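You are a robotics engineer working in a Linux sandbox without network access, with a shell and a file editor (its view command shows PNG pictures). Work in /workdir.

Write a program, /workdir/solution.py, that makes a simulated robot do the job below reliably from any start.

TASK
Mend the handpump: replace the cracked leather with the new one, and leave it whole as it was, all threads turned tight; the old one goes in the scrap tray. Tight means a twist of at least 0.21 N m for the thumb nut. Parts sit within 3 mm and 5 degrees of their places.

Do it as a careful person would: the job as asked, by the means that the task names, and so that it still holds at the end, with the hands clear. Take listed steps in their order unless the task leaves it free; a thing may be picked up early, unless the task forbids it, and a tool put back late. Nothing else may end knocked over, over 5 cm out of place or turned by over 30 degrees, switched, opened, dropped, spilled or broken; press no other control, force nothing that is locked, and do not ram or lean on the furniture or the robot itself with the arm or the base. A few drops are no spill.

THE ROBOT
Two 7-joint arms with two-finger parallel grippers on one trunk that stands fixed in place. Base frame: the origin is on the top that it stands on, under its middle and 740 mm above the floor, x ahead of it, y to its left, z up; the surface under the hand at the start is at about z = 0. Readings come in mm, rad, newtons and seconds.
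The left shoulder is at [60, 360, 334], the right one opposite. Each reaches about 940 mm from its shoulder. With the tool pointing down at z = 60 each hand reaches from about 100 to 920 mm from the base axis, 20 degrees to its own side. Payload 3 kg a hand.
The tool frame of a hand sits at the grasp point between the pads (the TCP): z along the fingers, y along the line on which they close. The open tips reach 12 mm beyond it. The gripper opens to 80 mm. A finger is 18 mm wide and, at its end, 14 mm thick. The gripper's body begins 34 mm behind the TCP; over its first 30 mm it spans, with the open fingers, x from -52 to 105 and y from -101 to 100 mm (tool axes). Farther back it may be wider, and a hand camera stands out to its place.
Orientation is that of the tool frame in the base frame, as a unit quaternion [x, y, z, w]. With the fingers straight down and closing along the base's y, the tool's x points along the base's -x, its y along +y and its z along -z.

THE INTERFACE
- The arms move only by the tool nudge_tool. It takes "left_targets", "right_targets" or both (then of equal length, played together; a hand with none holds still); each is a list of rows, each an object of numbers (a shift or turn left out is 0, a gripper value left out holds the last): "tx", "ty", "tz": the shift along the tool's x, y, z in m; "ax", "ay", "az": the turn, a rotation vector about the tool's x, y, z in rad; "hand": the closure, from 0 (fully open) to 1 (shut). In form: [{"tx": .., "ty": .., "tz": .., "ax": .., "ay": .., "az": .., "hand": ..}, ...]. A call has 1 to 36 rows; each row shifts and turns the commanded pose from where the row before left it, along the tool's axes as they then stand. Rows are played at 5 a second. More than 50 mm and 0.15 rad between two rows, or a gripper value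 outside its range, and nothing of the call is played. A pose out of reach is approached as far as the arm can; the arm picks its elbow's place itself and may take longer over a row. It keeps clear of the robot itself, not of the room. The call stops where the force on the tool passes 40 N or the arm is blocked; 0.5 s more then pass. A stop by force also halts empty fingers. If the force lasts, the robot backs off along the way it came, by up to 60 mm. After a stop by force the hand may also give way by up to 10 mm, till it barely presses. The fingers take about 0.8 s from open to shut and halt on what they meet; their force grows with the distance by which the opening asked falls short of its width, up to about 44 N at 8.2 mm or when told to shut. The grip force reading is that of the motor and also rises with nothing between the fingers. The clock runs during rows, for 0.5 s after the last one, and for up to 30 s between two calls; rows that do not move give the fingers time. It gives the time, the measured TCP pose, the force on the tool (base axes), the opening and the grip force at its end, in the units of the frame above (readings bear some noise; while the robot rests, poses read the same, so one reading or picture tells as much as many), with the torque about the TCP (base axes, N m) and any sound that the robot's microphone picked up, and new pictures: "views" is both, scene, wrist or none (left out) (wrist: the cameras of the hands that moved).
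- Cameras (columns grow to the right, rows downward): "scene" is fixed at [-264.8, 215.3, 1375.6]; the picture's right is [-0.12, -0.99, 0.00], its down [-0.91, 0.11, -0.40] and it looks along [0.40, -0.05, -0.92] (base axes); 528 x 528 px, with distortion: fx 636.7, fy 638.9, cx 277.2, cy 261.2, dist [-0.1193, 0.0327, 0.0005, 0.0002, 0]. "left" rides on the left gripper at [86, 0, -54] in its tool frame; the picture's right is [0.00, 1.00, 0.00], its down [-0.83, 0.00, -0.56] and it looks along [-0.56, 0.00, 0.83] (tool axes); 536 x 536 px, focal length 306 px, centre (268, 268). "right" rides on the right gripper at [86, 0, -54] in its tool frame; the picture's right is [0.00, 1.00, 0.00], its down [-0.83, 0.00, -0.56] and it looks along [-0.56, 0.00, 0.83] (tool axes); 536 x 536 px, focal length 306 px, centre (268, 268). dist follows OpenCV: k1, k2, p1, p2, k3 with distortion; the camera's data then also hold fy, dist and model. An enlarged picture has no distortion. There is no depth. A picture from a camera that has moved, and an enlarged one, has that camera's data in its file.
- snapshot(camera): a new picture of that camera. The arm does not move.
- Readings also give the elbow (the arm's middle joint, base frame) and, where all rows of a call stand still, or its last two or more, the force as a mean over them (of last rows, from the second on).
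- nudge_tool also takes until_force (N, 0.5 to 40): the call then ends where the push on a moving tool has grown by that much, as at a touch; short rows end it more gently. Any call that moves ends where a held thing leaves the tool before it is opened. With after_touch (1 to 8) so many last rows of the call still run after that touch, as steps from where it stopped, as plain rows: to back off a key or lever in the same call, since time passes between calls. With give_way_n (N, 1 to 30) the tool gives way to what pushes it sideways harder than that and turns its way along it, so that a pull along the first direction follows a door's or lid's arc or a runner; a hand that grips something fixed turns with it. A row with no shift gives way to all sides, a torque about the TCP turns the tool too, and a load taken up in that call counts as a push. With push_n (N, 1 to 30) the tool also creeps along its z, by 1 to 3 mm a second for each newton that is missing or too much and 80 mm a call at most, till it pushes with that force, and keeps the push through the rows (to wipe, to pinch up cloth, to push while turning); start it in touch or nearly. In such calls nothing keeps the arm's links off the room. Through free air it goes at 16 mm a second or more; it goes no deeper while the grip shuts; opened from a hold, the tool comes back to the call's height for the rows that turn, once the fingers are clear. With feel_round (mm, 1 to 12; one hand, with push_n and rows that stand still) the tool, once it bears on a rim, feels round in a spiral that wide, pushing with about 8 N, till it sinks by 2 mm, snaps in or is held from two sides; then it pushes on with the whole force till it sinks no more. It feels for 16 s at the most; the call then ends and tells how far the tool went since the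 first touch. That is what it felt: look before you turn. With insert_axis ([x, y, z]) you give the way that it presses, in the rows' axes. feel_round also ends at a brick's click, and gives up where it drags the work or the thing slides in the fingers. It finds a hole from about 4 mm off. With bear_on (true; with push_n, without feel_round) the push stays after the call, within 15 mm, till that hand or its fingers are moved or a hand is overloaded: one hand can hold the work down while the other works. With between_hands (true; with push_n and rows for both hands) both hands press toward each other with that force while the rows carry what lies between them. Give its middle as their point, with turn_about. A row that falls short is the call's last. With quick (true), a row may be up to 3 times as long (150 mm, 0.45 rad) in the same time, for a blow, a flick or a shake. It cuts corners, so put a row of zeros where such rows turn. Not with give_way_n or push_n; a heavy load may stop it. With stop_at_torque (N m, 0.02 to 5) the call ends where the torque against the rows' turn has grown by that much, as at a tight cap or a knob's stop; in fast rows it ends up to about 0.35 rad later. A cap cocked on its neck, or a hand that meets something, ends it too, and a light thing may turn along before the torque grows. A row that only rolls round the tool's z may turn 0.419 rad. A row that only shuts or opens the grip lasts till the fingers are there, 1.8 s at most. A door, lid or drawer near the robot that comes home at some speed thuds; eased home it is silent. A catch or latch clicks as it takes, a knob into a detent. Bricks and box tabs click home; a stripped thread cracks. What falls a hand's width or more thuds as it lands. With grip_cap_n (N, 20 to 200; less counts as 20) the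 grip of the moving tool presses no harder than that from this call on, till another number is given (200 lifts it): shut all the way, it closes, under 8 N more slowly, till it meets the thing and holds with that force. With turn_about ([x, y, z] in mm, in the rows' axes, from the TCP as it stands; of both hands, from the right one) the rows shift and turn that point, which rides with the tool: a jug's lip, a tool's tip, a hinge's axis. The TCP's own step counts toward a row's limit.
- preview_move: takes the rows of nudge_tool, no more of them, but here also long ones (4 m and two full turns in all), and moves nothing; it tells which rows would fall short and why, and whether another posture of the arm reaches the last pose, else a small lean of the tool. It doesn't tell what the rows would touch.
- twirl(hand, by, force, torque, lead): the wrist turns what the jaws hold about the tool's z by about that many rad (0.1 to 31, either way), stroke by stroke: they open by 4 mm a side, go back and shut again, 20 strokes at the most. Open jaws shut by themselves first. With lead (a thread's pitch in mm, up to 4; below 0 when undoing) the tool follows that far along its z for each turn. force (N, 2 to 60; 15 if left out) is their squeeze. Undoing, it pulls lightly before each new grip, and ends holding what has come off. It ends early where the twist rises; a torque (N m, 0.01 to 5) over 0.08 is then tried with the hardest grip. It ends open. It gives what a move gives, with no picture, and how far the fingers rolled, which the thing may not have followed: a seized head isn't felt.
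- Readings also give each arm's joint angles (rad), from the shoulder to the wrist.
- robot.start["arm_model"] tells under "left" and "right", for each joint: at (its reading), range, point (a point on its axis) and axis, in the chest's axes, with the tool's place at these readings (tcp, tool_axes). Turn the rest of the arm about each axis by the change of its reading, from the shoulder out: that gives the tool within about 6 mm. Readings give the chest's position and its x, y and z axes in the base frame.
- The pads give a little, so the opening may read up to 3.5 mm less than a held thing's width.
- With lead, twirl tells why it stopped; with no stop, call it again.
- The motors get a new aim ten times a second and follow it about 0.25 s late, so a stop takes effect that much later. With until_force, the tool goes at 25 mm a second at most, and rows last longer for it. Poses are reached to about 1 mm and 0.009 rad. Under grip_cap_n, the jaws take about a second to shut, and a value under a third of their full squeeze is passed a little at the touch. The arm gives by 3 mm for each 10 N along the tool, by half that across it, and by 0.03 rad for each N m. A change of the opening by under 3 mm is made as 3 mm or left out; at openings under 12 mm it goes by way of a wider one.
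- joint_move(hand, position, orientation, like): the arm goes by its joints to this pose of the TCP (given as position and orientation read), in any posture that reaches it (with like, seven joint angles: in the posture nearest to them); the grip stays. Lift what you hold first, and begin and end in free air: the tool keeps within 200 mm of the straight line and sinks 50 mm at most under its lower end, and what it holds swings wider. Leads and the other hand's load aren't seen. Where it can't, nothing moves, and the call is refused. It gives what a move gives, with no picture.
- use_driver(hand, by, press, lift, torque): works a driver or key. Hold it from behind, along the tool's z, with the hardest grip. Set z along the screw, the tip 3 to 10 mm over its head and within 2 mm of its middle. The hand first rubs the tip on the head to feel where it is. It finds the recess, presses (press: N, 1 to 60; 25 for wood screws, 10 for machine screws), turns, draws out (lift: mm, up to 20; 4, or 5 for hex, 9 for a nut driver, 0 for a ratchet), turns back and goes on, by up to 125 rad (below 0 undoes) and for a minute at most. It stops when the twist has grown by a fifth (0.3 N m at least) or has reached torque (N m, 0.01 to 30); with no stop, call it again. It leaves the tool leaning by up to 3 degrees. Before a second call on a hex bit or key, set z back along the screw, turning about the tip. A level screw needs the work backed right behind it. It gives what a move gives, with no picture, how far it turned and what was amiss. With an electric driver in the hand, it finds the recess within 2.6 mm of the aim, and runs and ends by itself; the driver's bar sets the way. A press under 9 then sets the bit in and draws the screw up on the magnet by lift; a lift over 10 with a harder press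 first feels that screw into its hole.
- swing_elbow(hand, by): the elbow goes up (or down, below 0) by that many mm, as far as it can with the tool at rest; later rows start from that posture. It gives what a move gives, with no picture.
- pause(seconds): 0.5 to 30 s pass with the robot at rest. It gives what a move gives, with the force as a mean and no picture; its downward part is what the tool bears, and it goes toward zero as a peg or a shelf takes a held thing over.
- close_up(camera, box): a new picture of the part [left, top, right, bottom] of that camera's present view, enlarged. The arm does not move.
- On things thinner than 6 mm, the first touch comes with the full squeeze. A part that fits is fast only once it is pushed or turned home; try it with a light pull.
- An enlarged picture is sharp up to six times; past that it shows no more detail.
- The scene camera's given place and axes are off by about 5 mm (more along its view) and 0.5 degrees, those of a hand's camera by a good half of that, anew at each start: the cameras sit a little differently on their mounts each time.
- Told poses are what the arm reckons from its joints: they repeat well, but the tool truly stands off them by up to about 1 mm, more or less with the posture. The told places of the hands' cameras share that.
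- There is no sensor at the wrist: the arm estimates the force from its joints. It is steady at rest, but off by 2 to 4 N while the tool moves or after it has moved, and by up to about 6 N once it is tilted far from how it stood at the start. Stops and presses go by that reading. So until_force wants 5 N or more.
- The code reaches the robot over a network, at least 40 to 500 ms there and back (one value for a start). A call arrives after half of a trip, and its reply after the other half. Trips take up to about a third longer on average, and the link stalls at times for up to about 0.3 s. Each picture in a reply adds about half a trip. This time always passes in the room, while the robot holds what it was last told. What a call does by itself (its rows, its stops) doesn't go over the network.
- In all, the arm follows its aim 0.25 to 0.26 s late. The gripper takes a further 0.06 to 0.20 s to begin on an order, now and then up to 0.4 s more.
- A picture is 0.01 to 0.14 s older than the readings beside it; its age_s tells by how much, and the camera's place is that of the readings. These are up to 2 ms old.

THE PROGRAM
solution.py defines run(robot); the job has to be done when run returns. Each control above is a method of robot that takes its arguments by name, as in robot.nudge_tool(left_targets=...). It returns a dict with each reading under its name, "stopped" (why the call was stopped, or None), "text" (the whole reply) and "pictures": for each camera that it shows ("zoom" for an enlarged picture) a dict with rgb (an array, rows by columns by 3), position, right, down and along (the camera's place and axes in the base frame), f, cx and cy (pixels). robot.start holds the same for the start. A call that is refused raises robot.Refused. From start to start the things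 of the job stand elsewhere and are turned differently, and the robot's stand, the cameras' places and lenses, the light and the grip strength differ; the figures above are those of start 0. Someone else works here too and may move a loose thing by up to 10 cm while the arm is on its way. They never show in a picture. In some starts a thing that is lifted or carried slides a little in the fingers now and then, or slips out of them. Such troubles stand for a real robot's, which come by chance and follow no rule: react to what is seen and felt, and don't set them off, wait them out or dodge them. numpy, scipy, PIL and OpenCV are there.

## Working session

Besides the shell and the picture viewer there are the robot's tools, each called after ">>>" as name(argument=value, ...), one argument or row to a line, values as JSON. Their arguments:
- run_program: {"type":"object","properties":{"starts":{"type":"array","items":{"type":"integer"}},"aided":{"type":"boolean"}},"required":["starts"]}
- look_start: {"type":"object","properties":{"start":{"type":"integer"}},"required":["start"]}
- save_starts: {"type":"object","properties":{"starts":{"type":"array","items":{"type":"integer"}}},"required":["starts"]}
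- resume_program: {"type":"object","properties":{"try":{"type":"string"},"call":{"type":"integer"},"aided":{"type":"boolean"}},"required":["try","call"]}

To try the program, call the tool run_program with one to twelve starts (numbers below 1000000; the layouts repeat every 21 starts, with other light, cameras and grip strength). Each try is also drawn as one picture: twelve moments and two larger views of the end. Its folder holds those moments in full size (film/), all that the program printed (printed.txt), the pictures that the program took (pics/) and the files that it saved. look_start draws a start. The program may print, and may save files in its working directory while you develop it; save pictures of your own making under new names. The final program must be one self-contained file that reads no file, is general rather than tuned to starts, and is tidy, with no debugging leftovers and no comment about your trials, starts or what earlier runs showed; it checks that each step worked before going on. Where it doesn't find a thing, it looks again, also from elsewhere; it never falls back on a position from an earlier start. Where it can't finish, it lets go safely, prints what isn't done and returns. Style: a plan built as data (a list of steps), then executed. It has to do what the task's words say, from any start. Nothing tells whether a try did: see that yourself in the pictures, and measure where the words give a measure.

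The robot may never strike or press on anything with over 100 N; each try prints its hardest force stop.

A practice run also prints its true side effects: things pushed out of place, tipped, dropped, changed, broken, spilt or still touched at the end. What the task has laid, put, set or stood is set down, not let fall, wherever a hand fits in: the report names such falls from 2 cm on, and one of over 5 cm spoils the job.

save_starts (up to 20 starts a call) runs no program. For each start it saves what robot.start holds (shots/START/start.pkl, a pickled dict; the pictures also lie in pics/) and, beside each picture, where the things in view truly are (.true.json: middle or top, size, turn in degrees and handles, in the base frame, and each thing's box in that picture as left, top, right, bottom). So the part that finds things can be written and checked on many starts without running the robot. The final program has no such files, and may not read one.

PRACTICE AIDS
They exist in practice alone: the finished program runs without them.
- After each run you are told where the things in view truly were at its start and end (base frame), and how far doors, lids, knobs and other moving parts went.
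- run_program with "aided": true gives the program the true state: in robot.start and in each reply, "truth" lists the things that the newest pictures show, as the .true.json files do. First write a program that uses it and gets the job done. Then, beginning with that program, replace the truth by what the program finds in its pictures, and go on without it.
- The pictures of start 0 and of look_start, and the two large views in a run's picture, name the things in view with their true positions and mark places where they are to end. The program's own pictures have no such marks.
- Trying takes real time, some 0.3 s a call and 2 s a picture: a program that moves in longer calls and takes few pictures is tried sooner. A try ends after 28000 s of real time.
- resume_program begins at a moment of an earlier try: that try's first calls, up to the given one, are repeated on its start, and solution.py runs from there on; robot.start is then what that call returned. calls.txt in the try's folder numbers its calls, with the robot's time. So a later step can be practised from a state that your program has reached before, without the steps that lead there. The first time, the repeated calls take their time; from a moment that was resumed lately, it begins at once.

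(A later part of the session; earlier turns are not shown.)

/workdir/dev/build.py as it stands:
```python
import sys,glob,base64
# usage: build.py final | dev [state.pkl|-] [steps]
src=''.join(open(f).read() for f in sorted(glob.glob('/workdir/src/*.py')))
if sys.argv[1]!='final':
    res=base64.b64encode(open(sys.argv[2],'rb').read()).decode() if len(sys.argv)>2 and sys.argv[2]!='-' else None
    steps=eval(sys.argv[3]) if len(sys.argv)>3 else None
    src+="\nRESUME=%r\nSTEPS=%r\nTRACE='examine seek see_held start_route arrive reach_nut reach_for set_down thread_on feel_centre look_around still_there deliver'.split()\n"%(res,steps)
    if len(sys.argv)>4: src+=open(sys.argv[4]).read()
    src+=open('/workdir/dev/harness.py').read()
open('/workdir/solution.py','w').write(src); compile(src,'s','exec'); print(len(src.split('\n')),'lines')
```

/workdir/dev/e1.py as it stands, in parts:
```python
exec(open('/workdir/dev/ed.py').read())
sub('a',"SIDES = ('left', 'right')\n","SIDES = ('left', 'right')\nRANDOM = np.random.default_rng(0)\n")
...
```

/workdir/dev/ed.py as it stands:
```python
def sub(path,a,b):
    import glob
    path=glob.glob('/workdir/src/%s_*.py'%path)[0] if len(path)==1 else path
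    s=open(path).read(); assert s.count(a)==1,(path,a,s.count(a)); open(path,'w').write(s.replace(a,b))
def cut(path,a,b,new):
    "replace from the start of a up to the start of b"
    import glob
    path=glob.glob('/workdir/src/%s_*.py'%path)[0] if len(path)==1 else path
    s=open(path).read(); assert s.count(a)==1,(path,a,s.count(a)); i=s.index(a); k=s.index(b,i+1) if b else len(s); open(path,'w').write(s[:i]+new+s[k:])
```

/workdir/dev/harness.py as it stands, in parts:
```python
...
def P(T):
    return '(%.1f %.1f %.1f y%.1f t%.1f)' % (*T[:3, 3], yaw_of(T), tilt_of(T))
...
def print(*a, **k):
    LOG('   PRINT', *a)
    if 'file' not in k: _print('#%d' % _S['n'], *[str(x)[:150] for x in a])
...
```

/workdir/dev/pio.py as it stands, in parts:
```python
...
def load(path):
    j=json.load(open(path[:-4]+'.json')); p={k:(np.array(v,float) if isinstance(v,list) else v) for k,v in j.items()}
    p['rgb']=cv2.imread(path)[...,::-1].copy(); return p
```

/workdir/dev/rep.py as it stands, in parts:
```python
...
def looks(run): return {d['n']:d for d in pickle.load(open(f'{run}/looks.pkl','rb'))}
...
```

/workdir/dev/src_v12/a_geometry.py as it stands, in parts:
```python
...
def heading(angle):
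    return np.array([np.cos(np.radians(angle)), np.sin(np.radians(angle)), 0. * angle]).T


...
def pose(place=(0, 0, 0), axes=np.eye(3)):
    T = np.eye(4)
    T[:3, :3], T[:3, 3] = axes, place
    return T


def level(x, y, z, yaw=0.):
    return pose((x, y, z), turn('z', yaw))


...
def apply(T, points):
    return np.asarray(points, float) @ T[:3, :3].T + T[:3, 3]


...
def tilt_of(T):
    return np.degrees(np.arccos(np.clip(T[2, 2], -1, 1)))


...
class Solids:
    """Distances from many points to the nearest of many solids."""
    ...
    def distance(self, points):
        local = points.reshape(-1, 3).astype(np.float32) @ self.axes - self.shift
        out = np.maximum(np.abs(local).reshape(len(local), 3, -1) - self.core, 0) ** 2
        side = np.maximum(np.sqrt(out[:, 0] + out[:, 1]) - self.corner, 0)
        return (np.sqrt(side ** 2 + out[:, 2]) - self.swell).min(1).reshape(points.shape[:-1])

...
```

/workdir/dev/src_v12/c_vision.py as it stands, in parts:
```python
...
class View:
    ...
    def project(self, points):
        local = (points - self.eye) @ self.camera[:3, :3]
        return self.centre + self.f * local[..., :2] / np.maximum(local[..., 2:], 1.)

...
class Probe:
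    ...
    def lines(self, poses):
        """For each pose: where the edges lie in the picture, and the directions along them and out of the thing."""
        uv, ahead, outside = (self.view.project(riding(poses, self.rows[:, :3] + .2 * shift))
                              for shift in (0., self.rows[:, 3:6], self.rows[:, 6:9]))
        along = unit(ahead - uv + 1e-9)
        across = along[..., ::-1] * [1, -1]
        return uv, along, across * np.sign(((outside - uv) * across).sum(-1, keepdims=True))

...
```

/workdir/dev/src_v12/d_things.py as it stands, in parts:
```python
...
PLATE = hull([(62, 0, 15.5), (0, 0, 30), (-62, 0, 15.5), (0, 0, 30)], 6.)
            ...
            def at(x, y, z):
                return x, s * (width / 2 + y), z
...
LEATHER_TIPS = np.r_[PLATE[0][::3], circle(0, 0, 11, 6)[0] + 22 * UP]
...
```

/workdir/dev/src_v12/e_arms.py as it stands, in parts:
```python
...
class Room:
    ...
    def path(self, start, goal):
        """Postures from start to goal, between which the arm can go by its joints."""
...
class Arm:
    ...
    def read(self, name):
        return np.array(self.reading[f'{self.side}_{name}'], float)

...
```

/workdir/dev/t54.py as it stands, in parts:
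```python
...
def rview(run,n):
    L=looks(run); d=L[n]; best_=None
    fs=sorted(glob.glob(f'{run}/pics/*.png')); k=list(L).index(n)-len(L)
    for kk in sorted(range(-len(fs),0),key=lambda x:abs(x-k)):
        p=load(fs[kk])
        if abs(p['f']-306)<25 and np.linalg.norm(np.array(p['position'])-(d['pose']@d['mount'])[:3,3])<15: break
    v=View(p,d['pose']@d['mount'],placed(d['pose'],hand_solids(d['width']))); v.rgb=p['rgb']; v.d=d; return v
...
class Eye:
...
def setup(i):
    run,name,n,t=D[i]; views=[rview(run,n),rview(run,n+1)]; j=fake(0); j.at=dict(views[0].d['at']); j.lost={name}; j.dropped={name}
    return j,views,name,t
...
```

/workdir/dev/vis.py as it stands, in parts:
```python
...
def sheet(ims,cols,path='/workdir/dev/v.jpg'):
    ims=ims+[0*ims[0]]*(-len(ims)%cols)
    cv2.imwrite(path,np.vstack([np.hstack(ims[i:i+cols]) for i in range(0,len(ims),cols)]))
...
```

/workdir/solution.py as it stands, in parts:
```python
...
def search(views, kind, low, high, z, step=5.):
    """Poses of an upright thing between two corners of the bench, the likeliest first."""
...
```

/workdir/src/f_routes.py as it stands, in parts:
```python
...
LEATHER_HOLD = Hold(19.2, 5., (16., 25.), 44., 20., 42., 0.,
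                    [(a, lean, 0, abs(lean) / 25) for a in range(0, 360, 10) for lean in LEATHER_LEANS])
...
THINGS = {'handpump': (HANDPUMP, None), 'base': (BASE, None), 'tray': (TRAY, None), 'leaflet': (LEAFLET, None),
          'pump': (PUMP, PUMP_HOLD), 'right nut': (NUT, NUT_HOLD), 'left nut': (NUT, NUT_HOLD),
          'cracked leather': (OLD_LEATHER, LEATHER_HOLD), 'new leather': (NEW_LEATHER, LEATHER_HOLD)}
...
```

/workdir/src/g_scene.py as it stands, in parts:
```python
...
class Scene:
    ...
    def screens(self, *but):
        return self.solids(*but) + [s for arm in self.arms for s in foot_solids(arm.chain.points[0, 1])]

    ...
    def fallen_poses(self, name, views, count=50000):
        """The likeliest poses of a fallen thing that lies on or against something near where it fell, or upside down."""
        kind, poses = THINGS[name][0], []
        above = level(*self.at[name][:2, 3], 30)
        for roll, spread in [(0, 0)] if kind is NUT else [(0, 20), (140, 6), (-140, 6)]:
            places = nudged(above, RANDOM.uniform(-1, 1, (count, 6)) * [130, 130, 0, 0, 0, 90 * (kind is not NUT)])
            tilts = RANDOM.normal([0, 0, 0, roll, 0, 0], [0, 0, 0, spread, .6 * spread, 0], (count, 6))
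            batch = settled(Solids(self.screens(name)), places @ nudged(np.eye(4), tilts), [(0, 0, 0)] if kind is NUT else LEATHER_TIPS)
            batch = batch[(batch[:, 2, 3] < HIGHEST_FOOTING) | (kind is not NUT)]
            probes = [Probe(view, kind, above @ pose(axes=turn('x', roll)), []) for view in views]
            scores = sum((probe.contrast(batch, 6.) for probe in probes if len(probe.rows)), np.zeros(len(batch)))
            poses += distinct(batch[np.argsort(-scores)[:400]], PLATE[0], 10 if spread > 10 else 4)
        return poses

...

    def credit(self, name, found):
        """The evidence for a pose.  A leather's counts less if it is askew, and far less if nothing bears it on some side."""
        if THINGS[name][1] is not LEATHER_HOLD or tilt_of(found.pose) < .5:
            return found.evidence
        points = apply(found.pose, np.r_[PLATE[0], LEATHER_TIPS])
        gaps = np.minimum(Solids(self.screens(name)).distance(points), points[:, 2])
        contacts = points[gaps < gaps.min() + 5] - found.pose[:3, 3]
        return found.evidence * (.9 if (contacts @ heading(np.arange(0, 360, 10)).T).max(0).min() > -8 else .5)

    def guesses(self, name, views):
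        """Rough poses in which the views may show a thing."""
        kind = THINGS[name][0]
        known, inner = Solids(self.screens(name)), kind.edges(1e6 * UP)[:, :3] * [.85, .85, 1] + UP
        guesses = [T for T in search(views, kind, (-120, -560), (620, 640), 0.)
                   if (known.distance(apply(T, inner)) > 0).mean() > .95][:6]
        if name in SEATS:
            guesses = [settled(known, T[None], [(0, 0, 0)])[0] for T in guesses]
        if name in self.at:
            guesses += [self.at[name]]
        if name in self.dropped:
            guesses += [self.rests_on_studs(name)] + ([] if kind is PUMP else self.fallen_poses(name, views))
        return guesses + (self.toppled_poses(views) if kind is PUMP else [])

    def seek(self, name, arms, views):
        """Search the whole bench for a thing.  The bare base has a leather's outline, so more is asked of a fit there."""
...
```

```bash
cd /workdir; grep -E "examine . cracked|reach_for|PRINT" runs/048_start190/log.txt | sed -n 8,50p | cut -c1-170; mkdir -p dev/keep/048; for s in 190 196 198; do mkdir -p dev/keep/048/048_start$s; cp runs/048_start$s/*.pkl runs/048_start$s/log.txt dev/keep/048/048_start$s/; done; python3 dev/build.py dev runs/048_start190/state_7_276.pkl 1
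```

```text
   PRINT put the cracked leather in the scrap tray: the right arm stopped: stopped in row 6 (right hand): the held thing left the tool; the commanded pose is now the meas
   > examine . cracked leather (325.1 9.1 16.6 y41.0 t1.2) -> (322.4 9.1 16.6 y40.7 t1.2) share 0.81 n 165 [0.2s]
   > examine . cracked leather (325.0 9.1 20.6 y41.0 t178.8) -> (322.5 8.6 20.2 y40.6 t178.9) share 0.89 n 84 [0.4s]
   > examine . cracked leather (185.4 -65.0 68.0 y-90.9 t0.0) -> (182.8 -66.4 68.0 y-90.6 t0.0) share 0.58 n 52 [0.2s]
   > examine . cracked leather (185.4 -65.0 72.0 y-90.9 t180.0) -> (183.3 -62.7 78.2 y-91.2 t174.9) share 0.55 n 51 [0.4s]
   > examine . cracked leather (138.9 116.7 49.9 y-94.2 t113.3) -> (134.8 121.6 50.8 y-93.1 t108.0) share 0.51 n 51 [0.5s]
   > examine . cracked leather (142.5 116.7 48.3 y-94.2 t66.7) -> (137.8 126.4 44.2 y-98.3 t70.5) share 0.55 n 97 [0.5s]
   > examine . cracked leather (322.5 8.6 20.2 y40.6 t178.9) 1.4 -> (326.0 9.1 22.4 y40.4 t179.7) share 0.81 n 70 [0.2s]
   > reach_for right cracked leather (323.8 7.1 30.0 y-139.4 t90.0) [298.2  -12.23  22.    40.55   0.     0.  ] -> (32.0 1.4 -7.8 y179.9 t89.7) [0.2s]
   PRINT put the cracked leather in the scrap tray: the jaws do not hold the cracked leather
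   > examine . cracked leather (327.5 9.7 21.4 y41.6 t178.8) -> (326.4 8.7 23.1 y41.4 t178.7) share 0.80 n 151 [0.5s]
   > examine . cracked leather (327.5 9.8 17.4 y41.6 t1.2) -> (326.7 7.8 17.4 y41.5 t1.2) share 0.79 n 162 [0.2s]
   > examine . cracked leather (240.3 111.5 28.8 y85.5 t112.5) -> (236.5 112.2 24.1 y86.2 t104.6) share 0.58 n 83 [0.4s]
   > examine . cracked leather (244.0 111.4 27.2 y85.5 t67.5) -> (240.3 116.0 25.2 y85.9 t75.3) share 0.67 n 99 [0.4s]
   > examine . cracked leather (241.7 113.8 58.7 y-91.3 t105.9) -> (239.2 120.1 54.3 y-93.7 t97.9) share 0.52 n 53 [0.5s]
   > examine . cracked leather (237.9 114.0 57.6 y-91.3 t74.1) -> (239.7 115.6 53.6 y-92.6 t85.4) share 0.53 n 52 [0.5s]
   > examine . cracked leather (326.4 8.7 23.1 y41.4 t178.7) 1.4 -> (326.6 8.3 22.4 y40.6 t179.0) share 0.77 n 66 [0.2s]
   > reach_for left cracked leather (327.7 7.2 30.0 y-138.6 t90.0) [302.4  -12.48  22.    41.44   0.     0.  ] -> (31.8 2.1 -8.0 y-179.8 t89.8) [0.2s]
   PRINT put the cracked leather in the scrap tray: the jaws do not hold the cracked leather
   > examine . cracked leather (328.6 9.4 21.2 y41.3 t179.3) -> (328.2 9.5 23.1 y41.2 t179.3) share 0.85 n 160 [0.4s]
   > examine . cracked leather (328.6 9.4 17.2 y41.3 t0.7) -> (328.4 8.4 17.2 y41.3 t0.7) share 0.81 n 165 [0.2s]
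   > examine . cracked leather (240.3 108.2 27.9 y85.5 t112.8) -> (235.9 112.9 22.1 y86.5 t100.8) share 0.65 n 51 [0.3s]
   > examine . cracked leather (244.0 108.1 26.3 y85.5 t67.2) -> (239.5 106.0 21.5 y86.2 t78.6) share 0.55 n 78 [0.4s]
   > examine . cracked leather (188.6 -64.9 68.0 y-90.5 t0.0) -> (187.7 -67.3 68.0 y-89.8 t0.0) share 0.49 n 42 [0.2s]
   > examine . cracked leather (188.6 -64.9 72.0 y-90.5 t180.0) -> (187.1 -70.8 70.8 y-90.2 t174.2) share 0.58 n 38 [0.4s]
   > examine . cracked leather (328.2 9.5 23.1 y41.2 t179.3) 1.4 -> (327.1 9.7 21.3 y41.2 t178.9) share 0.93 n 87 [0.2s]
   > reach_for right cracked leather (323.5 13.9 30.0 y-123.8 t90.0) [ 304.1   -11.64   22.   -123.77    0.      0.  ] -> (-32.6 -1.9 -8.3 y0.2 t89.9) [0.2s]
   PRINT put the cracked leather in the scrap tray: the jaws do not hold the cracked leather
   > examine . cracked leather (325.5 13.9 18.5 y45.1 t0.2) -> (324.2 13.5 18.5 y44.8 t0.2) share 0.82 n 168 [0.2s]
   > examine . cracked leather (325.5 13.9 22.5 y45.1 t179.8) -> (324.1 13.0 22.3 y45.3 t178.8) share 0.82 n 154 [0.4s]
   > examine . cracked leather (239.5 96.5 37.2 y86.9 t111.2) -> (239.2 100.1 37.7 y87.7 t99.9) share 0.74 n 65 [0.4s]
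   > examine . cracked leather (243.2 96.0 35.7 y86.9 t68.8) -> (243.7 92.5 42.4 y87.4 t79.0) share 0.59 n 51 [0.5s]
   > examine . cracked leather (186.8 -66.2 68.0 y-90.9 t0.0) -> (184.7 -68.7 68.0 y-90.1 t0.0) share 0.51 n 40 [0.2s]
   > examine . cracked leather (186.8 -66.2 72.0 y-90.9 t180.0) -> (184.7 -68.6 71.0 y-90.8 t173.8) share 0.60 n 44 [0.4s]
   > examine . cracked leather (324.2 13.5 18.5 y44.8 t0.2) 1.4 -> (325.2 14.4 18.5 y44.9 t0.2) share 0.76 n 78 [0.1s]
   > reach_for right cracked leather (324.2 13.5 18.5 y44.8 t0.2) [324.22  13.38  37.73 -55.23   0.22  -0.09] -> (-0.3 -0.5 18.7 y-100.1 t179.9) [0.1s]
   PRINT put the cracked leather in the scrap tray: the jaws do not hold the cracked leather
   > examine . cracked leather (325.0 15.3 18.5 y45.1 t0.2) -> (323.7 14.6 18.5 y44.7 t0.2) share 0.81 n 167 [0.2s]
   > examine . cracked leather (325.0 15.3 22.5 y45.1 t179.8) -> (324.0 12.8 20.0 y45.2 t178.9) share 0.84 n 158 [0.4s]
   > examine . cracked leather (328.5 26.4 0.0 y44.5 t0.0) -> (329.9 28.5 0.0 y43.8 t0.0) share 0.52 n 54 [0.1s]
   > examine . cracked leather (328.5 26.4 4.0 y44.5 t180.0) -> (327.9 21.6 10.6 y43.8 t175.7) share 0.83 n 78 [0.4s]
   > examine . cracked leather (186.5 -65.0 68.0 y-90.9 t0.0) -> (184.6 -68.0 68.0 y-90.9 t0.0) share 0.48 n 41 [0.1s]
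   > examine . cracked leather (186.5 -65.0 72.0 y-90.9 t180.0) -> (184.4 -64.7 77.2 y-90.5 t172.9) share 0.59 n 51 [0.3s]
2085 lines
```

>>> resume_program(
  try="048_start190",
  call=276,
  aided=true,
)

```text
start 190: the program ran to its end; ended at 948 s after 173 calls; force stops 0; side effects: none; picture: runs/049_start190/film.png
truly, at the start (base frame, mm): new leather middle [120.0, -231.0, 11.0], turned -6.0 degrees; brass pump middle [197.0, -70.0, 156.0], turned -90.0 degrees; thumb nut middle [186.0, -8.0, 89.0], turned -90.0 degrees; thumb nut middle [186.0, -132.0, 89.0], turned -90.0 degrees; cracked leather middle [186.0, -70.0, 81.0], turned -90.0 degrees; scrap top [185.0, 143.0, 4.0], turned -94.0 degrees; pump leaflet middle [518.0, -236.0, 133.0], turned -86.0 degrees
truly, at the end (base frame, mm): new leather middle [120.0, -231.0, 11.0], turned -6.0 degrees; brass pump middle [432.0, 119.0, 82.0], turned -90.0 degrees; thumb nut middle [403.0, 24.0, 11.0], turned -72.0 degrees; thumb nut middle [299.0, -241.0, 11.0], turned -37.0 degrees; cracked leather middle [188.0, 138.0, 15.0], turned 86.0 degrees; scrap top [185.0, 143.0, 4.0], turned -94.0 degrees; pump leaflet middle [518.0, -236.0, 133.0], turned -86.0 degrees
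#315 put the cracked leather in the scrap tray: neither arm has a way to carry the cracked leather
#449 Done. Twist in N m:
```

```bash
cd /workdir; grep -E "examine . cracked|reach_for|PRINT|start_route|set_down|see_held|=== step" runs/049_start190/log.txt | cut -c1-190; grep -E "cracked\[" runs/049_start190/log.txt | sed 's/.*\(cracked\[[^]]*\] y[-0-9]* t[0-9]*\).*/\1/'
```

```text
=== step 0 () after call 278
   > examine . cracked leather (186.5 -65.7 68.0 y-90.7 t0.0) -> (188.7 -71.9 68.0 y-89.5 t0.0) share 0.53 n 47 [0.2s]
   > examine . cracked leather (186.5 -65.7 72.0 y-90.7 t180.0) -> (185.8 -67.1 77.8 y-90.3 t174.9) share 0.58 n 46 [0.4s]
   > examine . cracked leather (139.7 111.7 45.5 y-92.5 t114.5) -> (136.6 117.6 40.9 y-90.8 t110.9) share 0.51 n 52 [0.5s]
   > examine . cracked leather (143.3 111.5 43.9 y-92.5 t65.5) -> (141.2 121.0 47.5 y-94.5 t74.4) share 0.55 n 107 [0.6s]
   > examine . cracked leather (331.3 21.4 0.0 y40.0 t0.0) -> (332.7 23.1 0.0 y39.7 t0.0) share 0.53 n 54 [0.2s]
   > examine . cracked leather (331.3 21.4 4.0 y40.0 t180.0) -> (330.3 17.1 9.5 y39.4 t176.5) share 0.90 n 85 [0.5s]
=== step 7 ('cracked leather',) after call 307
   > start_route cracked leather (330.3 17.1 9.5 y39.4 t176.5) . False -> None [0.2s]
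   PRINT put the cracked leather in the scrap tray: neither arm has a way to carry the cracked leather
   > examine . cracked leather (330.3 17.1 9.5 y39.4 t176.5) -> (326.4 13.4 15.2 y40.1 t178.4) share 0.95 n 89 [0.5s]
=== step 7 ('cracked leather',) after call 325
   > start_route cracked leather (326.4 13.4 15.2 y40.1 t178.4) . False -> right [2.3s]
   > examine . cracked leather (326.4 13.4 15.2 y40.1 t178.4) 1.4 -> (325.2 8.4 21.8 y40.5 t179.6) share 0.74 n 65 [0.3s]
   > reach_for right cracked leather (326.4 13.4 15.2 y40.1 t178.4) [301.92  -7.23  16.66  40.15  -0.89  -1.33] -> (32.1 -0.4 1.7 y-0.2 t0.2) [0.3s]
      fit see_held 1 (329.0 329.0 81.0 y2.8 t2.3) share 0.57 n 43 moved [ 0.88  0.32 -1.95]
   > see_held right cracked leather (32.1 -0.4 1.7 y-0.2 t0.2) . -> (32.1 -0.4 1.7 y-0.2 t0.2) abs (360.2 330.1 81.8 y0.2 t138.2) [0.2s]
   > set_down right cracked leather End[328.   328.66  49.49   0.     0.   -42.  ] -> None [0.0s]
=== step 7 () after call 347
   > examine . cracked leather (365.6 361.9 24.0 y-13.0 t138.9) -> (364.8 361.6 25.6 y-12.9 t139.0) share 0.72 n 141 [0.4s]
   > examine . cracked leather (364.7 359.5 21.0 y-13.0 t41.1) -> (363.7 359.2 22.7 y-13.0 t40.9) share 0.70 n 143 [0.6s]
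   > examine . cracked leather (366.1 357.6 25.5 y-14.7 t124.9) -> (364.9 358.0 18.0 y-14.7 t126.9) share 0.41 n 41 [0.5s]
   > examine . cracked leather (366.7 360.8 23.2 y-14.7 t55.1) -> (365.5 360.9 17.6 y-15.0 t52.1) share 0.43 n 44 [0.5s]
   > examine . cracked leather (185.8 -66.0 68.0 y-90.8 t0.0) -> (183.9 -68.6 68.0 y-90.2 t0.0) share 0.49 n 40 [0.2s]
   > examine . cracked leather (185.8 -66.0 72.0 y-90.8 t180.0) -> (184.2 -65.3 77.0 y-90.7 t175.0) share 0.56 n 48 [0.4s]
=== step 7 ('cracked leather',) after call 369
   > start_route cracked leather (364.8 361.6 25.6 y-12.9 t139.0) . False -> right [4.8s]
   > examine . cracked leather (364.8 361.6 25.6 y-12.9 t139.0) 1.4 -> (365.0 362.8 21.7 y-12.5 t140.2) share 0.98 n 92 [0.2s]
   > reach_for right cracked leather (365.1 363.6 30.0 y-12.9 t90.0) [395.8  354.52  22.   -12.91   0.     0.  ] -> (-32.0 -2.5 -7.9 y-0.0 t90.2) [0.2s]
      fit see_held 1 (295.4 359.0 70.8 y-90.5 t1.0) share 0.71 n 17 moved [-1.25 -0.24 -0.25]
   > see_held right cracked leather (-32.0 -2.5 -7.9 y-0.0 t90.2) . -> (-33.9 -2.0 -5.0 y-0.1 t90.0) abs (299.1 391.7 75.0 y-92.3 t70.2) [0.1s]
   > set_down right cracked leather End[295.38 358.    37.36 -90.     0.    20.  ] -> None [0.0s]
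=== step 7 () after call 391
   > examine . cracked leather (301.9 385.9 0.0 y72.1 t0.0) -> (302.4 388.7 -0.0 y71.7 t0.0) share 0.93 n 189 [0.2s]
   > examine . cracked leather (301.9 385.9 4.0 y72.1 t180.0) -> (302.5 388.1 4.9 y71.8 t179.3) share 0.88 n 165 [0.5s]
   > examine . cracked leather (301.1 389.1 22.7 y71.6 t150.5) -> (301.3 388.8 15.5 y71.4 t160.2) share 0.78 n 73 [0.5s]
   > examine . cracked leather (302.6 387.9 19.2 y71.6 t29.5) -> (302.3 388.0 11.5 y71.1 t20.0) share 0.77 n 79 [0.5s]
   > examine . cracked leather (300.9 382.6 24.2 y72.9 t32.7) -> (301.6 384.7 19.0 y71.9 t25.0) share 0.69 n 70 [0.5s]
   > examine . cracked leather (186.4 -66.4 68.0 y-90.7 t0.0) -> (186.4 -72.5 68.0 y-89.3 t0.0) share 0.51 n 44 [0.2s]
=== step 7 ('cracked leather',) after call 415
   > start_route cracked leather (302.4 388.7 -0.0 y71.7 t0.0) . False -> right [3.0s]
   > examine . cracked leather (302.4 388.7 -0.0 y71.7 t0.0) 1.4 -> (302.2 389.6 -0.0 y71.8 t0.0) share 1.00 n 103 [0.1s]
   > reach_for right cracked leather (302.4 388.7 -0.0 y71.7 t0.0) [302.45 388.7   19.2  -48.32  -0.     0.  ] -> (-0.3 -0.2 18.6 y-120.3 t179.8) [0.1s]
      fit see_held 1 (185.5 138.6 55.5 y-33.7 t1.3) share 0.99 n 72 moved [-0.26  0.05 -0.62]
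   > see_held right cracked leather (-0.3 -0.2 18.6 y-120.3 t179.8) . -> (-0.9 -0.1 19.2 y-120.3 t178.9) abs (185.0 139.0 36.9 y86.7 t1.1) [0.2s]
   > set_down right cracked leather End[185.56 139.06  23.2  -33.7    0.     0.  ] -> None [0.0s]
   PRINT Done. Twist in N m: 
cracked[326 9 11] y-140 t180
cracked[362 336 73] y-180 t139
cracked[365 355 14] y167 t140
cracked[290 386 82] y86 t70
cracked[304 388 11] y72 t0
cracked[187 138 48] y86 t0
cracked[188 138 15] y86 t0
```

```bash
cd /workdir; cat > dev/t83.py <<'E'
__name__='x'; exec(open('/workdir/dev/t54.py').read())
import os
print([(i,d[1][:3],d[3].get('tilt'),os.path.isdir(d[0]+'/pics')) for i,d in enumerate(D)])
E
python3 dev/t83.py; ls runs | wc -l; ls runs | head -100 | tr '\n' ' '; df -h /workdir | tail -1; grep -l drops.pkl dev/*.py; cat dev/t53.py | head -30
```

```text
[(0, 'pum', 41, True), (1, 'pum', 65, True), (2, 'cra', 0, True), (3, 'new', 0, True), (4, 'pum', 65, True), (5, 'rig', 90, True), (6, 'pum', 0, True), (7, 'cra', 140, True), (8, 'pum', 108, True), (9, 'pum', 65, True), (10, 'cra', 140, True), (11, 'pum', 0, True), (12, 'cra', 4, True), (13, 'new', 140, True), (14, 'pum', 65, True), (15, 'cra', 11, True), (16, 'new', 0, True), (17, 'pum', 115, True), (18, 'pum', 111, True), (19, 'pum', 57, True), (20, 'pum', 111, True), (21, 'pum', 111, True), (22, 'cra', 0, True), (23, 'pum', 96, True), (24, 'cra', 3, True), (25, 'pum', 57, True), (26, 'cra', 0, True), (27, 'new', 0, True), (28, 'pum', 114, True), (29, 'cra', 0, True), (30, 'pum', 0, True), (31, 'cra', 143, True), (32, 'pum', 57, True), (33, 'cra', 0, True)]
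206
003_start14 003_start16 004_start14 005_start0 006_start0 007_start0 008_start1 008_start13 008_start15 008_start16 008_start17 008_start18 008_start19 008_start2 008_start3 008_start5 008_start6 008_start9 009_start4 010_start0 010_start1 010_start4 011_start0 011_start1 011_start4 011_start9 012_start0 013_start1 014_start0 014_start1 014_start2 014_start3 014_start4 014_start9 015_start9 016_start1 017_start1 018_start1 019_start1 020_start9 021_start4 022_start4 023_start0 023_start1 023_start13 023_start15 023_start16 023_start17 023_start18 023_start19 023_start2 023_start5 023_start6 023_start9 024_start0 024_start2 024_start4 024_start9 025_start16 025_start4 026_start0 026_start1 026_start14 026_start15 026_start16 026_start17 026_start19 026_start20 026_start3 026_start5 026_start6 026_start9 027_start5 028_start49 028_start50 028_start52 028_start53 029_start52 030_start52 031_start52 032_start60 032_start61 032_start62 032_start63 032_start64 032_start65 032_start66 032_start67 032_start68 032_start69 032_start77 032_start79 033_start80 033_start81 033_start82 033_start83 033_start84 033_start85 033_start86 033_start87 /dev/vda        252G   20G   62G  24% /
dev/t52.py
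dev/t53.py
dev/t54.py
__name__='x'; exec(open('/workdir/dev/t34.py').read())
D=pickle.load(open('dev/drops.pkl','rb')); ims=[]
for i in map(int,sys.argv[1:]):
    run,name,n,t=D[i]
    for v in (rview(run,n),rview(run,n+1)):
        c=v.project(np.array(t['centre'])); x,y=np.clip(c-70,0,536-140).astype(int)
        im=cv2.resize(v.rgb[y:y+140,x:x+140,::-1].copy(),None,fx=2,fy=2,interpolation=cv2.INTER_CUBIC); cv2.putText(im,str(i),(4,18),0,.6,(0,0,255),2); ims.append(im)
sheet(ims,4)
```

```bash
cd /workdir; cat > dev/t84.py <<'E'
__name__='x'; exec(open('/workdir/dev/t54.py').read())
import re
# add the survey pictures of 190 (leather upside down)
D=[d for d in D if 'leather' in d[1]][:14]
rn='runs/048_start190'; L=looks(rn); lines=open(rn+'/log.txt').read().split('\n'); k=0
for a,b in zip(lines,lines[1:]):
    m=re.match(r'#(\d+) snapshot l|#(\d+) snaps l',a); m2=re.match(r'#(\d+) snaps r',b)
    if m and m2 and int(m2[1])>280:
        n=int(m2[1])-1; t=[t for t in L[n+1]['truth']+L[n]['truth'] if t['name']=='cracked leather' and 'centre' in t]
        k+=1
        if t and k%3==1: D.append((rn,'cracked leather',n,t[0]))
pickle.dump(D,open('dev/drops_leather.pkl','wb')); print(len(D))
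E
python3 dev/t84.py
cat > dev/t85.py <<'E'
__name__='x'; exec(open('/workdir/dev/t54.py').read())
D=pickle.load(open('dev/drops_leather.pkl','rb'))
for i in map(int,sys.argv[1:]):
    j,views,name,t=setup(i); t0=time.time(); out=[]; ex=j.examine
    if i>=14: j.at[name]=level(233,-23,0,-90); j.at['left nut']=level(403,24,0)
    j.examine=lambda *a:(out.append(ex(*a)) or out[-1])
    ok=j.seek(name,[Eye(v) for v in views],views); T=j.at[name]; c=apply(T,(0,0,11))
    print(i,name[:3],ok,'err',(c-t['centre']).round(),'tilt %.0f/%s'%(tilt_of(T),t.get('tilt')),[(int(j.credit(name,f)),int(tilt_of(f.pose))) for f in out],'%.0fs'%(time.time()-t0),flush=True)
E
export OMP_NUM_THREADS=1; (python3 dev/t85.py $(seq 0 12) > /tmp/a.txt 2>&1 &  python3 dev/t85.py $(seq 13 23) > /tmp/b.txt 2>&1; wait); cat /tmp/a.txt /tmp/b.txt | cut -c1-170
```

```text
20
0 cra True err [-1.  1. -0.] tilt 0/0 [(184, 0), (161, 175), (44, 0), (45, 174), (-9, 138), (-9, 42)] 22s
1 new True err [-1. -1. -0.] tilt 0/0 [(189, 0), (155, 176), (23, 10), (25, 168), (26, 28), (47, 151)] 22s
2 cra True err [ 3.  0. -0.] tilt 141/140 [(109, 141), (58, 38), (49, 0), (48, 177), (11, 48), (8, 130)] 23s
3 cra True err [ 1.  1. -3.] tilt 136/140 [(64, 135), (31, 46), (57, 0), (39, 172), (41, 136), (19, 44)] 24s
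4 cra True err [-1.  0. -5.] tilt 8/4 [(85, 7), (54, 170), (33, 0), (22, 169), (20, 0), (32, 177)] 23s
5 new True err [ 1.  0. -1.] tilt 141/140 [(165, 140), (140, 39), (33, 26), (40, 152), (1, 30), (16, 149)] 25s
6 cra True err [ 51. 136. -23.] tilt 0/11 [(137, 0), (69, 176), (34, 0), (38, 174), (0, 119), (10, 61)] 21s
7 new True err [-161.  102.   -0.] tilt 0/0 [(190, 0), (165, 178), (-11, 131), (-6, 48), (-1, 38), (4, 142)] 19s
8 cra True err [ 0. -1.  0.] tilt 0/0 [(78, 0), (53, 174), (12, 44), (21, 139), (0, 138), (0, 39)] 21s
9 cra True err [ 2. -1. -3.] tilt 0/3 [(163, 0), (153, 177), (45, 0), (32, 171), (30, 165), (13, 13)] 21s
10 cra True err [-1. -6. -0.] tilt 0/0 [(180, 0), (163, 174), (11, 142), (10, 38), (10, 116), (7, 67)] 20s
11 new True err [ 2. -1. -0.] tilt 0/0 [(192, 0), (165, 173), (81, 164), (40, 13), (40, 36), (42, 142)] 21s
12 cra True err [-3.  1. -0.] tilt 0/0 [(54, 0), (29, 172), (54, 0), (43, 176), (27, 110), (28, 69)] 20s
13 cra True err [ 1. -4. -3.] tilt 0/143 [(48, 0), (37, 178), (42, 0), (40, 174), (22, 123), (18, 56)] 22s
14 cra True err [-1.  0. -1.] tilt 179/180 [(124, 178), (56, 2), (22, 111), (16, 68), (31, 0), (32, 175)] 22s
15 cra True err [-140.  -83.   48.] tilt 175/180 [(27, 112), (28, 67), (29, 0), (39, 174), (25, 0), (39, 172)] 24s
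16 cra True err [-1. -1. -2.] tilt 177/180 [(108, 177), (101, 2), (37, 113), (45, 65), (15, 8), (21, 171)] 24s
17 cra True err [-0.  0.  1.] tilt 179/180 [(40, 0), (40, 171), (41, 0), (32, 176), (41, 1), (86, 178)] 24s
18 cra True err [ 3. -4. -9.] tilt 173/180 [(38, 111), (27, 67), (38, 110), (33, 69), (33, 0), (39, 172)] 25s
19 cra True err [-192. -105.   55.] tilt 164/180 [(29, 114), (29, 65), (27, 109), (23, 70), (22, 0), (35, 163)] 21s
Traceback (most recent call last):
  File "/workdir/dev/t85.py", line 4, in <module>
    j,views,name,t=setup(i); t0=time.time(); out=[]; ex=j.examine
                   ~~~~~^^^
  File "<string>", line 14, in setup
IndexError: list index out of range
```

```bash
cd /workdir; python3 - <<'E'
exec(open('dev/ed.py').read())
sub('g',"[(0, 20), (140, 6), (-140, 6)]","[(0, 20), (140, 6), (-140, 6), (180, 1)]")
cut('g',"    def credit(","    def guesses(",'''    def credit(self, name, found):
        """The evidence for a pose.  A leather's counts less if it is askew, and far less if nothing bears it on some side."""
        if THINGS[name][1] is not LEATHER_HOLD or tilt_of(found.pose) < .1:
            return found.evidence
        points = apply(found.pose, np.r_[PLATE[0], LEATHER_TIPS])
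        gaps = np.minimum(Solids(self.screens(name)).distance(points), points[:, 2])
        contacts = points[gaps < gaps.min() + 5] - found.pose[:3, 3]
        borne = abs(gaps.min()) < 9 and (contacts @ heading(np.arange(0, 360, 10)).T).max(0).min() > -8
        return found.evidence * (.9 if borne else .5)

''')
E
export OMP_NUM_THREADS=1; (python3 dev/t85.py $(seq 0 9) > /tmp/a.txt 2>&1 &  python3 dev/t85.py $(seq 10 19) > /tmp/b.txt 2>&1; wait); cat /tmp/a.txt /tmp/b.txt | cut -c1-170
```

```text
0 cra True err [-1.  1. -0.] tilt 0/0 [(184, 0), (90, 175), (46, 0), (45, 175), (-1, 139), (-11, 42)] 27s
1 new True err [-1. -1. -0.] tilt 0/0 [(189, 0), (86, 176), (29, 16), (25, 168), (3, 138), (0, 44)] 27s
2 cra True err [ 3.  0. -0.] tilt 141/140 [(109, 141), (58, 38), (49, 0), (48, 178), (16, 103), (29, 76)] 27s
3 cra True err [ 1.  2. -3.] tilt 136/140 [(63, 135), (36, 46), (61, 0), (38, 176), (56, 138), (20, 43)] 31s
4 cra True err [ -1.  -2. -37.] tilt 176/4 [(33, 0), (22, 169), (10, 126), (9, 53), (20, 0), (32, 176)] 29s
5 new True err [ 1.  0. -1.] tilt 141/140 [(163, 140), (142, 39), (33, 27), (40, 151), (16, 135), (3, 30)] 29s
6 cra True err [ 51. 136. -23.] tilt 0/11 [(137, 0), (39, 173), (30, 0), (10, 170), (18, 120), (15, 58)] 26s
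7 new True err [-161.  102.   -0.] tilt 0/0 [(190, 0), (92, 178), (-9, 131), (0, 57), (2, 159), (93, 177)] 31s
8 cra True err [ 0. -1.  0.] tilt 0/0 [(79, 0), (56, 178), (23, 42), (18, 143), (-4, 42), (-16, 138)] 30s
9 cra True err [ 2. -1. -3.] tilt 0/3 [(163, 0), (85, 177), (21, 0), (31, 171), (30, 165), (11, 5)] 28s
10 cra True err [-1. -6. -0.] tilt 0/0 [(184, 0), (92, 173), (14, 9), (31, 172), (25, 105), (13, 74)] 29s
11 new True err [ 2. -1. -0.] tilt 0/0 [(192, 0), (92, 177), (18, 16), (10, 159), (-13, 0), (-9, 176)] 27s
12 cra True err [-3.  1. -0.] tilt 0/0 [(48, 0), (16, 172), (36, 111), (31, 68), (54, 0), (42, 177)] 27s
13 cra True err [ 1. -4. -3.] tilt 0/143 [(48, 0), (40, 178), (42, 0), (25, 175), (-7, 112), (9, 63)] 30s
14 cra True err [-1.  0. -1.] tilt 179/180 [(124, 178), (63, 1), (31, 0), (28, 175), (33, 111), (28, 69)] 30s
15 cra True err [-1. -0.  1.] tilt 180/180 [(115, 179), (59, 0), (26, 0), (34, 170), (36, 111), (41, 69)] 28s
16 cra True err [-1. -1. -2.] tilt 177/180 [(109, 177), (55, 3), (35, 113), (30, 66), (41, 113), (29, 67)] 28s
17 cra True err [-132.   69.   21.] tilt 69/180 [(33, 110), (45, 69), (40, 0), (22, 171), (41, 0), (34, 174)] 30s
18 cra True err [-243.  101.   42.] tilt 72/180 [(50, 107), (57, 72), (33, 0), (27, 171), (29, 0), (35, 173)] 31s
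19 cra True err [-234.   77.   30.] tilt 112/180 [(23, 0), (35, 164), (41, 111), (33, 68), (9, 107), (20, 72)] 29s
```

```bash
cd /workdir; cat > dev/t86.py <<'E'
__name__='x'; exec(open('/workdir/dev/t54.py').read())
D=pickle.load(open('dev/drops_leather.pkl','rb')); ims=[]
for i in map(int,sys.argv[1:]):
    run,name,n,t=D[i]; print(i,n,t['centre'],t['yaw'],t.get('tilt'),{k:P(T) for k,T in rview(run,n).d['at'].items() if k in('pump','left nut',name)})
    for v in (rview(run,n),rview(run,n+1)):
        c=v.project(np.array(t['centre'])); x,y=np.clip(c-90,0,536-180).astype(int)
        im=cv2.resize(v.rgb[y:y+180,x:x+180,::-1].copy(),None,fx=1.5,fy=1.5,interpolation=cv2.INTER_CUBIC); cv2.putText(im,str(i),(4,18),0,.6,(0,0,255),2); ims.append(im)
sheet(ims,4)
E
python3 dev/t86.py 4 17 18 19; grep -n "def sheet" -A4 dev/*.py | head
```

```text
4 316 [229.0, 222.0, 41.0] -106.0 4 {'pump': '(252.8 -272.4 1.3 y94.7 t0.3)', 'cracked leather': '(230.7 217.8 0.0 y-102.9 t0.0)', 'left nut': '(331.1 149.8 -0.0 y90.0 t0.0)'}
17 632 [364.0, 40.0, 11.0] -133.0 180 {'pump': '(420.2 118.8 -0.0 y-90.4 t0.0)', 'cracked leather': '(360.3 42.6 21.1 y49.5 t178.2)', 'left nut': '(403.5 26.9 -0.0 y0.0 t0.0)'}
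18 746 [374.0, 37.0, 11.0] -142.0 180 {'pump': '(421.0 118.4 -0.0 y-90.1 t0.0)', 'cracked leather': '(369.1 38.9 22.2 y41.5 t179.2)', 'left nut': '(407.5 18.4 -0.0 y0.0 t0.0)'}
19 861 [381.0, 41.0, 11.0] -141.0 180 {'pump': '(420.7 118.9 -0.0 y-90.2 t0.0)', 'cracked leather': '(372.9 35.2 18.0 y39.1 t2.2)', 'left nut': '(412.0 15.8 -0.0 y0.0 t0.0)'}
dev/vis.py:27:def sheet(ims,cols,path='/workdir/dev/v.jpg'):
dev/vis.py-28-    ims=ims+[0*ims[0]]*(-len(ims)%cols)
dev/vis.py-29-    cv2.imwrite(path,np.vstack([np.hstack(ims[i:i+cols]) for i in range(0,len(ims),cols)]))
dev/vis.py-30-def diff(A,B,period=360):
dev/vis.py-31-    return np.r_[(A[:3,3]-B[:3,3]),(yaw_of(A)-yaw_of(B)+period/2)%period-period/2]
```

View /workdir/dev/v.jpg

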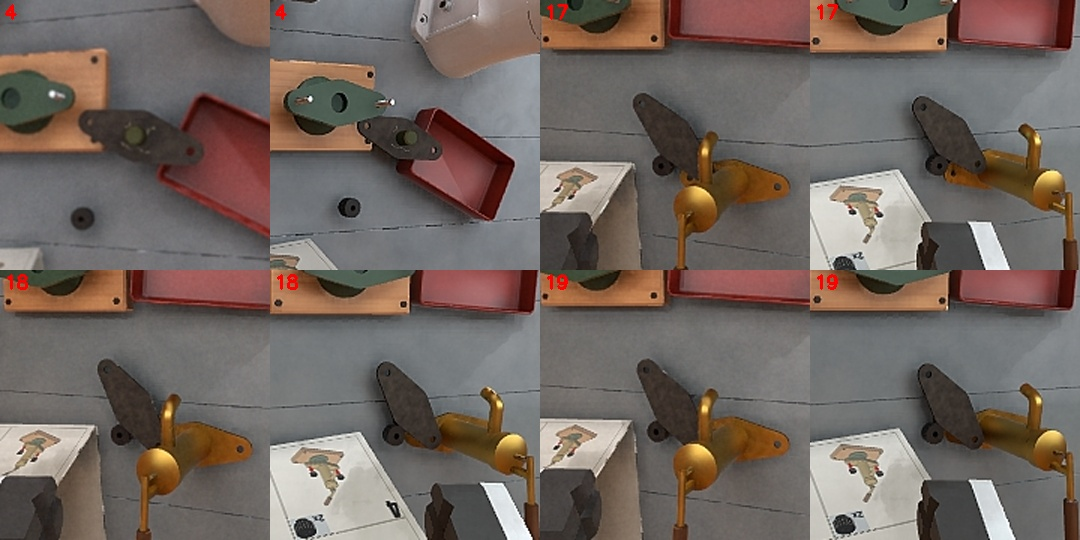

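```bash
cd /workdir; sed -i 's/if i>=14: j.at/if 14<=i<=16: j.at/' dev/t85.py; export OMP_NUM_THREADS=1; (SEED=1 python3 dev/t85.py 4 4 4 17 18 > /tmp/a.txt 2>&1 &  SEED=2 python3 dev/t85.py 4 4 19 13 13 > /tmp/b.txt 2>&1; wait); cat /tmp/a.txt /tmp/b.txt | cut -c1-170
```

```text
4 cra True err [-2.  0. -5.] tilt 9/4 [(51, 170), (77, 9), (34, 0), (22, 169), (3, 120), (3, 62)] 29s
4 cra True err [ -1.  -2. -36.] tilt 177/4 [(36, 0), (22, 170), (20, 0), (32, 177), (1, 112), (-28, 67)] 30s
4 cra True err [-2.  0. -5.] tilt 9/4 [(68, 9), (54, 170), (34, 0), (22, 170), (49, 115), (24, 63)] 30s
17 cra True err [-0.  1.  0.] tilt 179/180 [(88, 178), (29, 10), (38, 110), (50, 69), (27, 83), (5, 103)] 31s
18 cra True err [ 1.  1. -1.] tilt 179/180 [(71, 179), (35, 0), (28, 0), (36, 167), (15, 112), (13, 66)] 32s
4 cra True err [-1.  0. -4.] tilt 5/4 [(90, 5), (63, 171), (34, 0), (22, 169), (21, 0), (32, 176)] 28s
4 cra True err [-3.  0. -5.] tilt 12/4 [(51, 11), (48, 165), (34, 0), (21, 169), (9, 126), (5, 52)] 30s
19 cra True err [1. 3. 1.] tilt 179/180 [(76, 179), (39, 0), (40, 0), (19, 177), (23, 0), (35, 164)] 29s
13 cra True err [-179. -203.   43.] tilt 178/143 [(48, 0), (39, 178), (39, 0), (24, 175), (-5, 113), (-7, 68)] 29s
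13 cra True err [ 1. -4. -3.] tilt 0/143 [(49, 0), (41, 177), (44, 0), (25, 175), (14, 40), (26, 138)] 31s
```

```bash
cd /workdir; python3 dev/build.py dev runs/048_start198/state_12_588.pkl None
```

```text
2086 lines
```

>>> resume_program(
  try="048_start198",
  call=588,
  aided=true,
)

```text
start 198: the program ran to its end; ended at 1897 s after 242 calls; force stops 1, the hardest at 40 N; side effects: none; picture: runs/050_start198/film.png
truly, at the start (base frame, mm): new leather middle [111.0, -164.0, 11.0], turned 61.0 degrees; brass pump middle [197.0, 30.0, 156.0], turned -90.0 degrees; thumb nut middle [186.0, 92.0, 89.0], turned -90.0 degrees; thumb nut middle [186.0, -32.0, 89.0], turned -90.0 degrees; scrap top [289.0, 223.0, 4.0], turned -69.0 degrees; scrap tray middle [289.0, 223.0, 16.0], turned -69.0 degrees; pump leaflet middle [369.0, -320.0, 133.0], turned -102.0 degrees
truly, at the end (base frame, mm): new leather middle [185.0, 29.0, 81.0], turned -90.0 degrees; brass pump middle [197.0, 29.0, 156.0], turned -90.0 degrees; thumb nut middle [186.0, 92.0, 89.0], turned -128.0 degrees; thumb nut middle [186.0, -32.0, 89.0], turned -24.0 degrees; cracked leather middle [309.0, 227.0, 15.0], turned -70.0 degrees; scrap top [305.0, 229.0, 4.0], turned -64.0 degrees; pump leaflet middle [369.0, -320.0, 133.0], turned -102.0 degrees
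#629 put the right nut on: the right nut lies otherwise than it seemed
#830 Done. Twist in N m: left nut 0.50, right nut 0.44
```

```bash
cd /workdir; grep -E "examine . right|reach_for|PRINT|start_route|set_down|thread_on|=== step" runs/050_start198/log.txt | cut -c1-190
```

```text
=== step 12 ('right nut',) after call 590
   > start_route right nut (350.8 41.1 14.0 y-119.3 t90.0) . False -> None [13.7s]
   > start_route right nut (350.8 41.1 14.0 y-119.3 t90.0) . False -> left [4.7s]
   > examine . right nut (350.8 41.1 14.0 y-119.3 t90.0) 1.4 -> (337.2 40.9 7.9 y40.8 t57.0) share 0.94 n 73 [2.4s]
   !! reach_for left right nut (350.8 41.1 14.0 y-119.3 t90.0) [341.33  51.36  17.5  312.82  12.     0.  ] -> the right nut lies otherwise than it seemed
   PRINT put the right nut on: the right nut lies otherwise than it seemed
   > examine . right nut (337.2 40.9 7.9 y40.8 t57.0) -> (337.8 40.2 7.9 y39.3 t57.0) share 0.89 n 136 [0.2s]
=== step 12 ('right nut',) after call 640
   > start_route right nut (337.8 40.2 7.9 y39.3 t57.0) . False -> left [3.6s]
   > examine . right nut (337.8 40.2 7.9 y39.3 t57.0) 1.4 -> (338.5 39.7 7.9 y40.3 t57.0) share 0.89 n 51 [0.1s]
   > reach_for left right nut (337.8 40.2 7.9 y39.3 t57.0) [346.87  47.69  17.5   39.31  12.     0.  ] -> (-9.5 0.4 11.8 y-0.1 t135.0) [0.1s]
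   > set_down left right nut End[420.   31.3  17.3 -90.  -30.   -0. ] -> None [0.0s]
=== step 12 () after call 661
   > examine . right nut (419.4 38.0 0.0 y0.0 t0.0) -> (418.9 44.5 -0.0 y0.0 t0.0) share 0.92 n 132 [3.4s]
   > examine . right nut (-94.3 -112.9 0.0 y0.0 t0.0) -> (-84.1 -110.4 7.9 y-179.7 t57.0) share 0.54 n 43 [1.9s]
   > examine . right nut (243.6 253.9 4.0 y0.0 t0.0) -> (242.7 237.3 11.9 y90.0 t57.0) share 0.49 n 17 [2.4s]
   > examine . right nut (293.1 -446.4 96.0 y-0.0 t0.0) -> (294.1 -430.7 110.0 y-117.6 t90.0) share 0.46 n 36 [1.5s]
   > examine . right nut (300.9 133.6 4.0 y0.0 t0.0) -> (299.0 120.4 11.9 y45.9 t57.0) share 0.53 n 41 [2.9s]
   > examine . right nut (260.2 -472.3 44.0 y-0.0 t0.0) -> (267.9 -466.0 58.0 y-4.8 t90.0) share 0.55 n 44 [2.7s]
=== step 12 ('right nut',) after call 682
   > start_route right nut (185.5 -31.9 86.5 y-90.1 t0.0) . True -> left [2.9s]
   > examine . right nut (418.9 44.5 -0.0 y0.0 t0.0) 1.4 -> (419.4 37.3 0.0 y0.0 t0.0) share 0.92 n 69 [0.1s]
   > reach_for left right nut (418.9 44.5 -0.0 y40.0 t0.0) [418.94  44.48  17.5   80.    25.    -0.  ] -> (7.4 -0.3 16.0 y42.8 t155.1) [0.1s]
   > thread_on left right nut End[185.45 -31.94 104.   -50.08  25.     0.  ] -> None [0.2s]
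   > examine . right nut (185.5 -31.9 86.5 y-90.1 t0.0) -> (184.7 -26.6 86.5 y-90.1 t0.0) share 0.77 n 55 [0.1s]
=== step 13 ('right nut',) after call 714
   > examine . right nut (185.5 -31.9 86.5 y-90.1 t0.0) 1.4 -> (184.3 -30.9 86.5 y-90.1 t0.0) share 0.93 n 70 [0.1s]
   > reach_for left right nut (185.5 -31.9 86.5 y-90.1 t0.0) [185.45 -31.94 104.   -78.08  25.     0.  ] -> (7.1 0.3 15.2 y13.2 t155.1) [0.1s]
   > examine . right nut (185.4 -32.0 79.0 y-90.1 t0.0) -> (185.4 -26.5 79.0 y-90.1 t0.0) share 0.86 n 55 [0.1s]
   PRINT Done. Twist in N m: left nut 0.50, right nut 0.44
```

```bash
cd /workdir; cp -r src dev/src_v13; python3 dev/build.py final; cp solution.py dev/final_v13.py; awk '{ if (length($0)>m) m=length($0) } END {print "longest",m}' solution.py; python3 - <<'E'
import ast,re
s=open('/workdir/solution.py').read(); t=ast.parse(s)
names=set()
for n in ast.walk(t):
    if isinstance(n,(ast.FunctionDef,ast.ClassDef)): names.add(n.name)
for n in t.body:
    if isinstance(n,ast.Assign):
        for x in ast.walk(n.targets[0]):
            if isinstance(x,ast.Name): names.add(x.id)
print('unused',[n for n in names if len(re.findall(r'\b'+n+r'\b',s))<2])
print([l for l in s.split('\n') if re.search(r'open\(|pickle|truth|start \d|trial',l)])
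E
```

```text
1962 lines
longest 147
unused ['run']
['            trials = poses[:, None] @ nudged(np.eye(4), np.r_[np.zeros((1, 6)), RANDOM.normal(0, size, (39, 6))])', '            scores = cover(trials.reshape(-1, 4, 4), max(size / 2, 1.)).reshape(-1, 40)', '            poses = trials[np.arange(len(poses)), scores.argmax(1)]']
```

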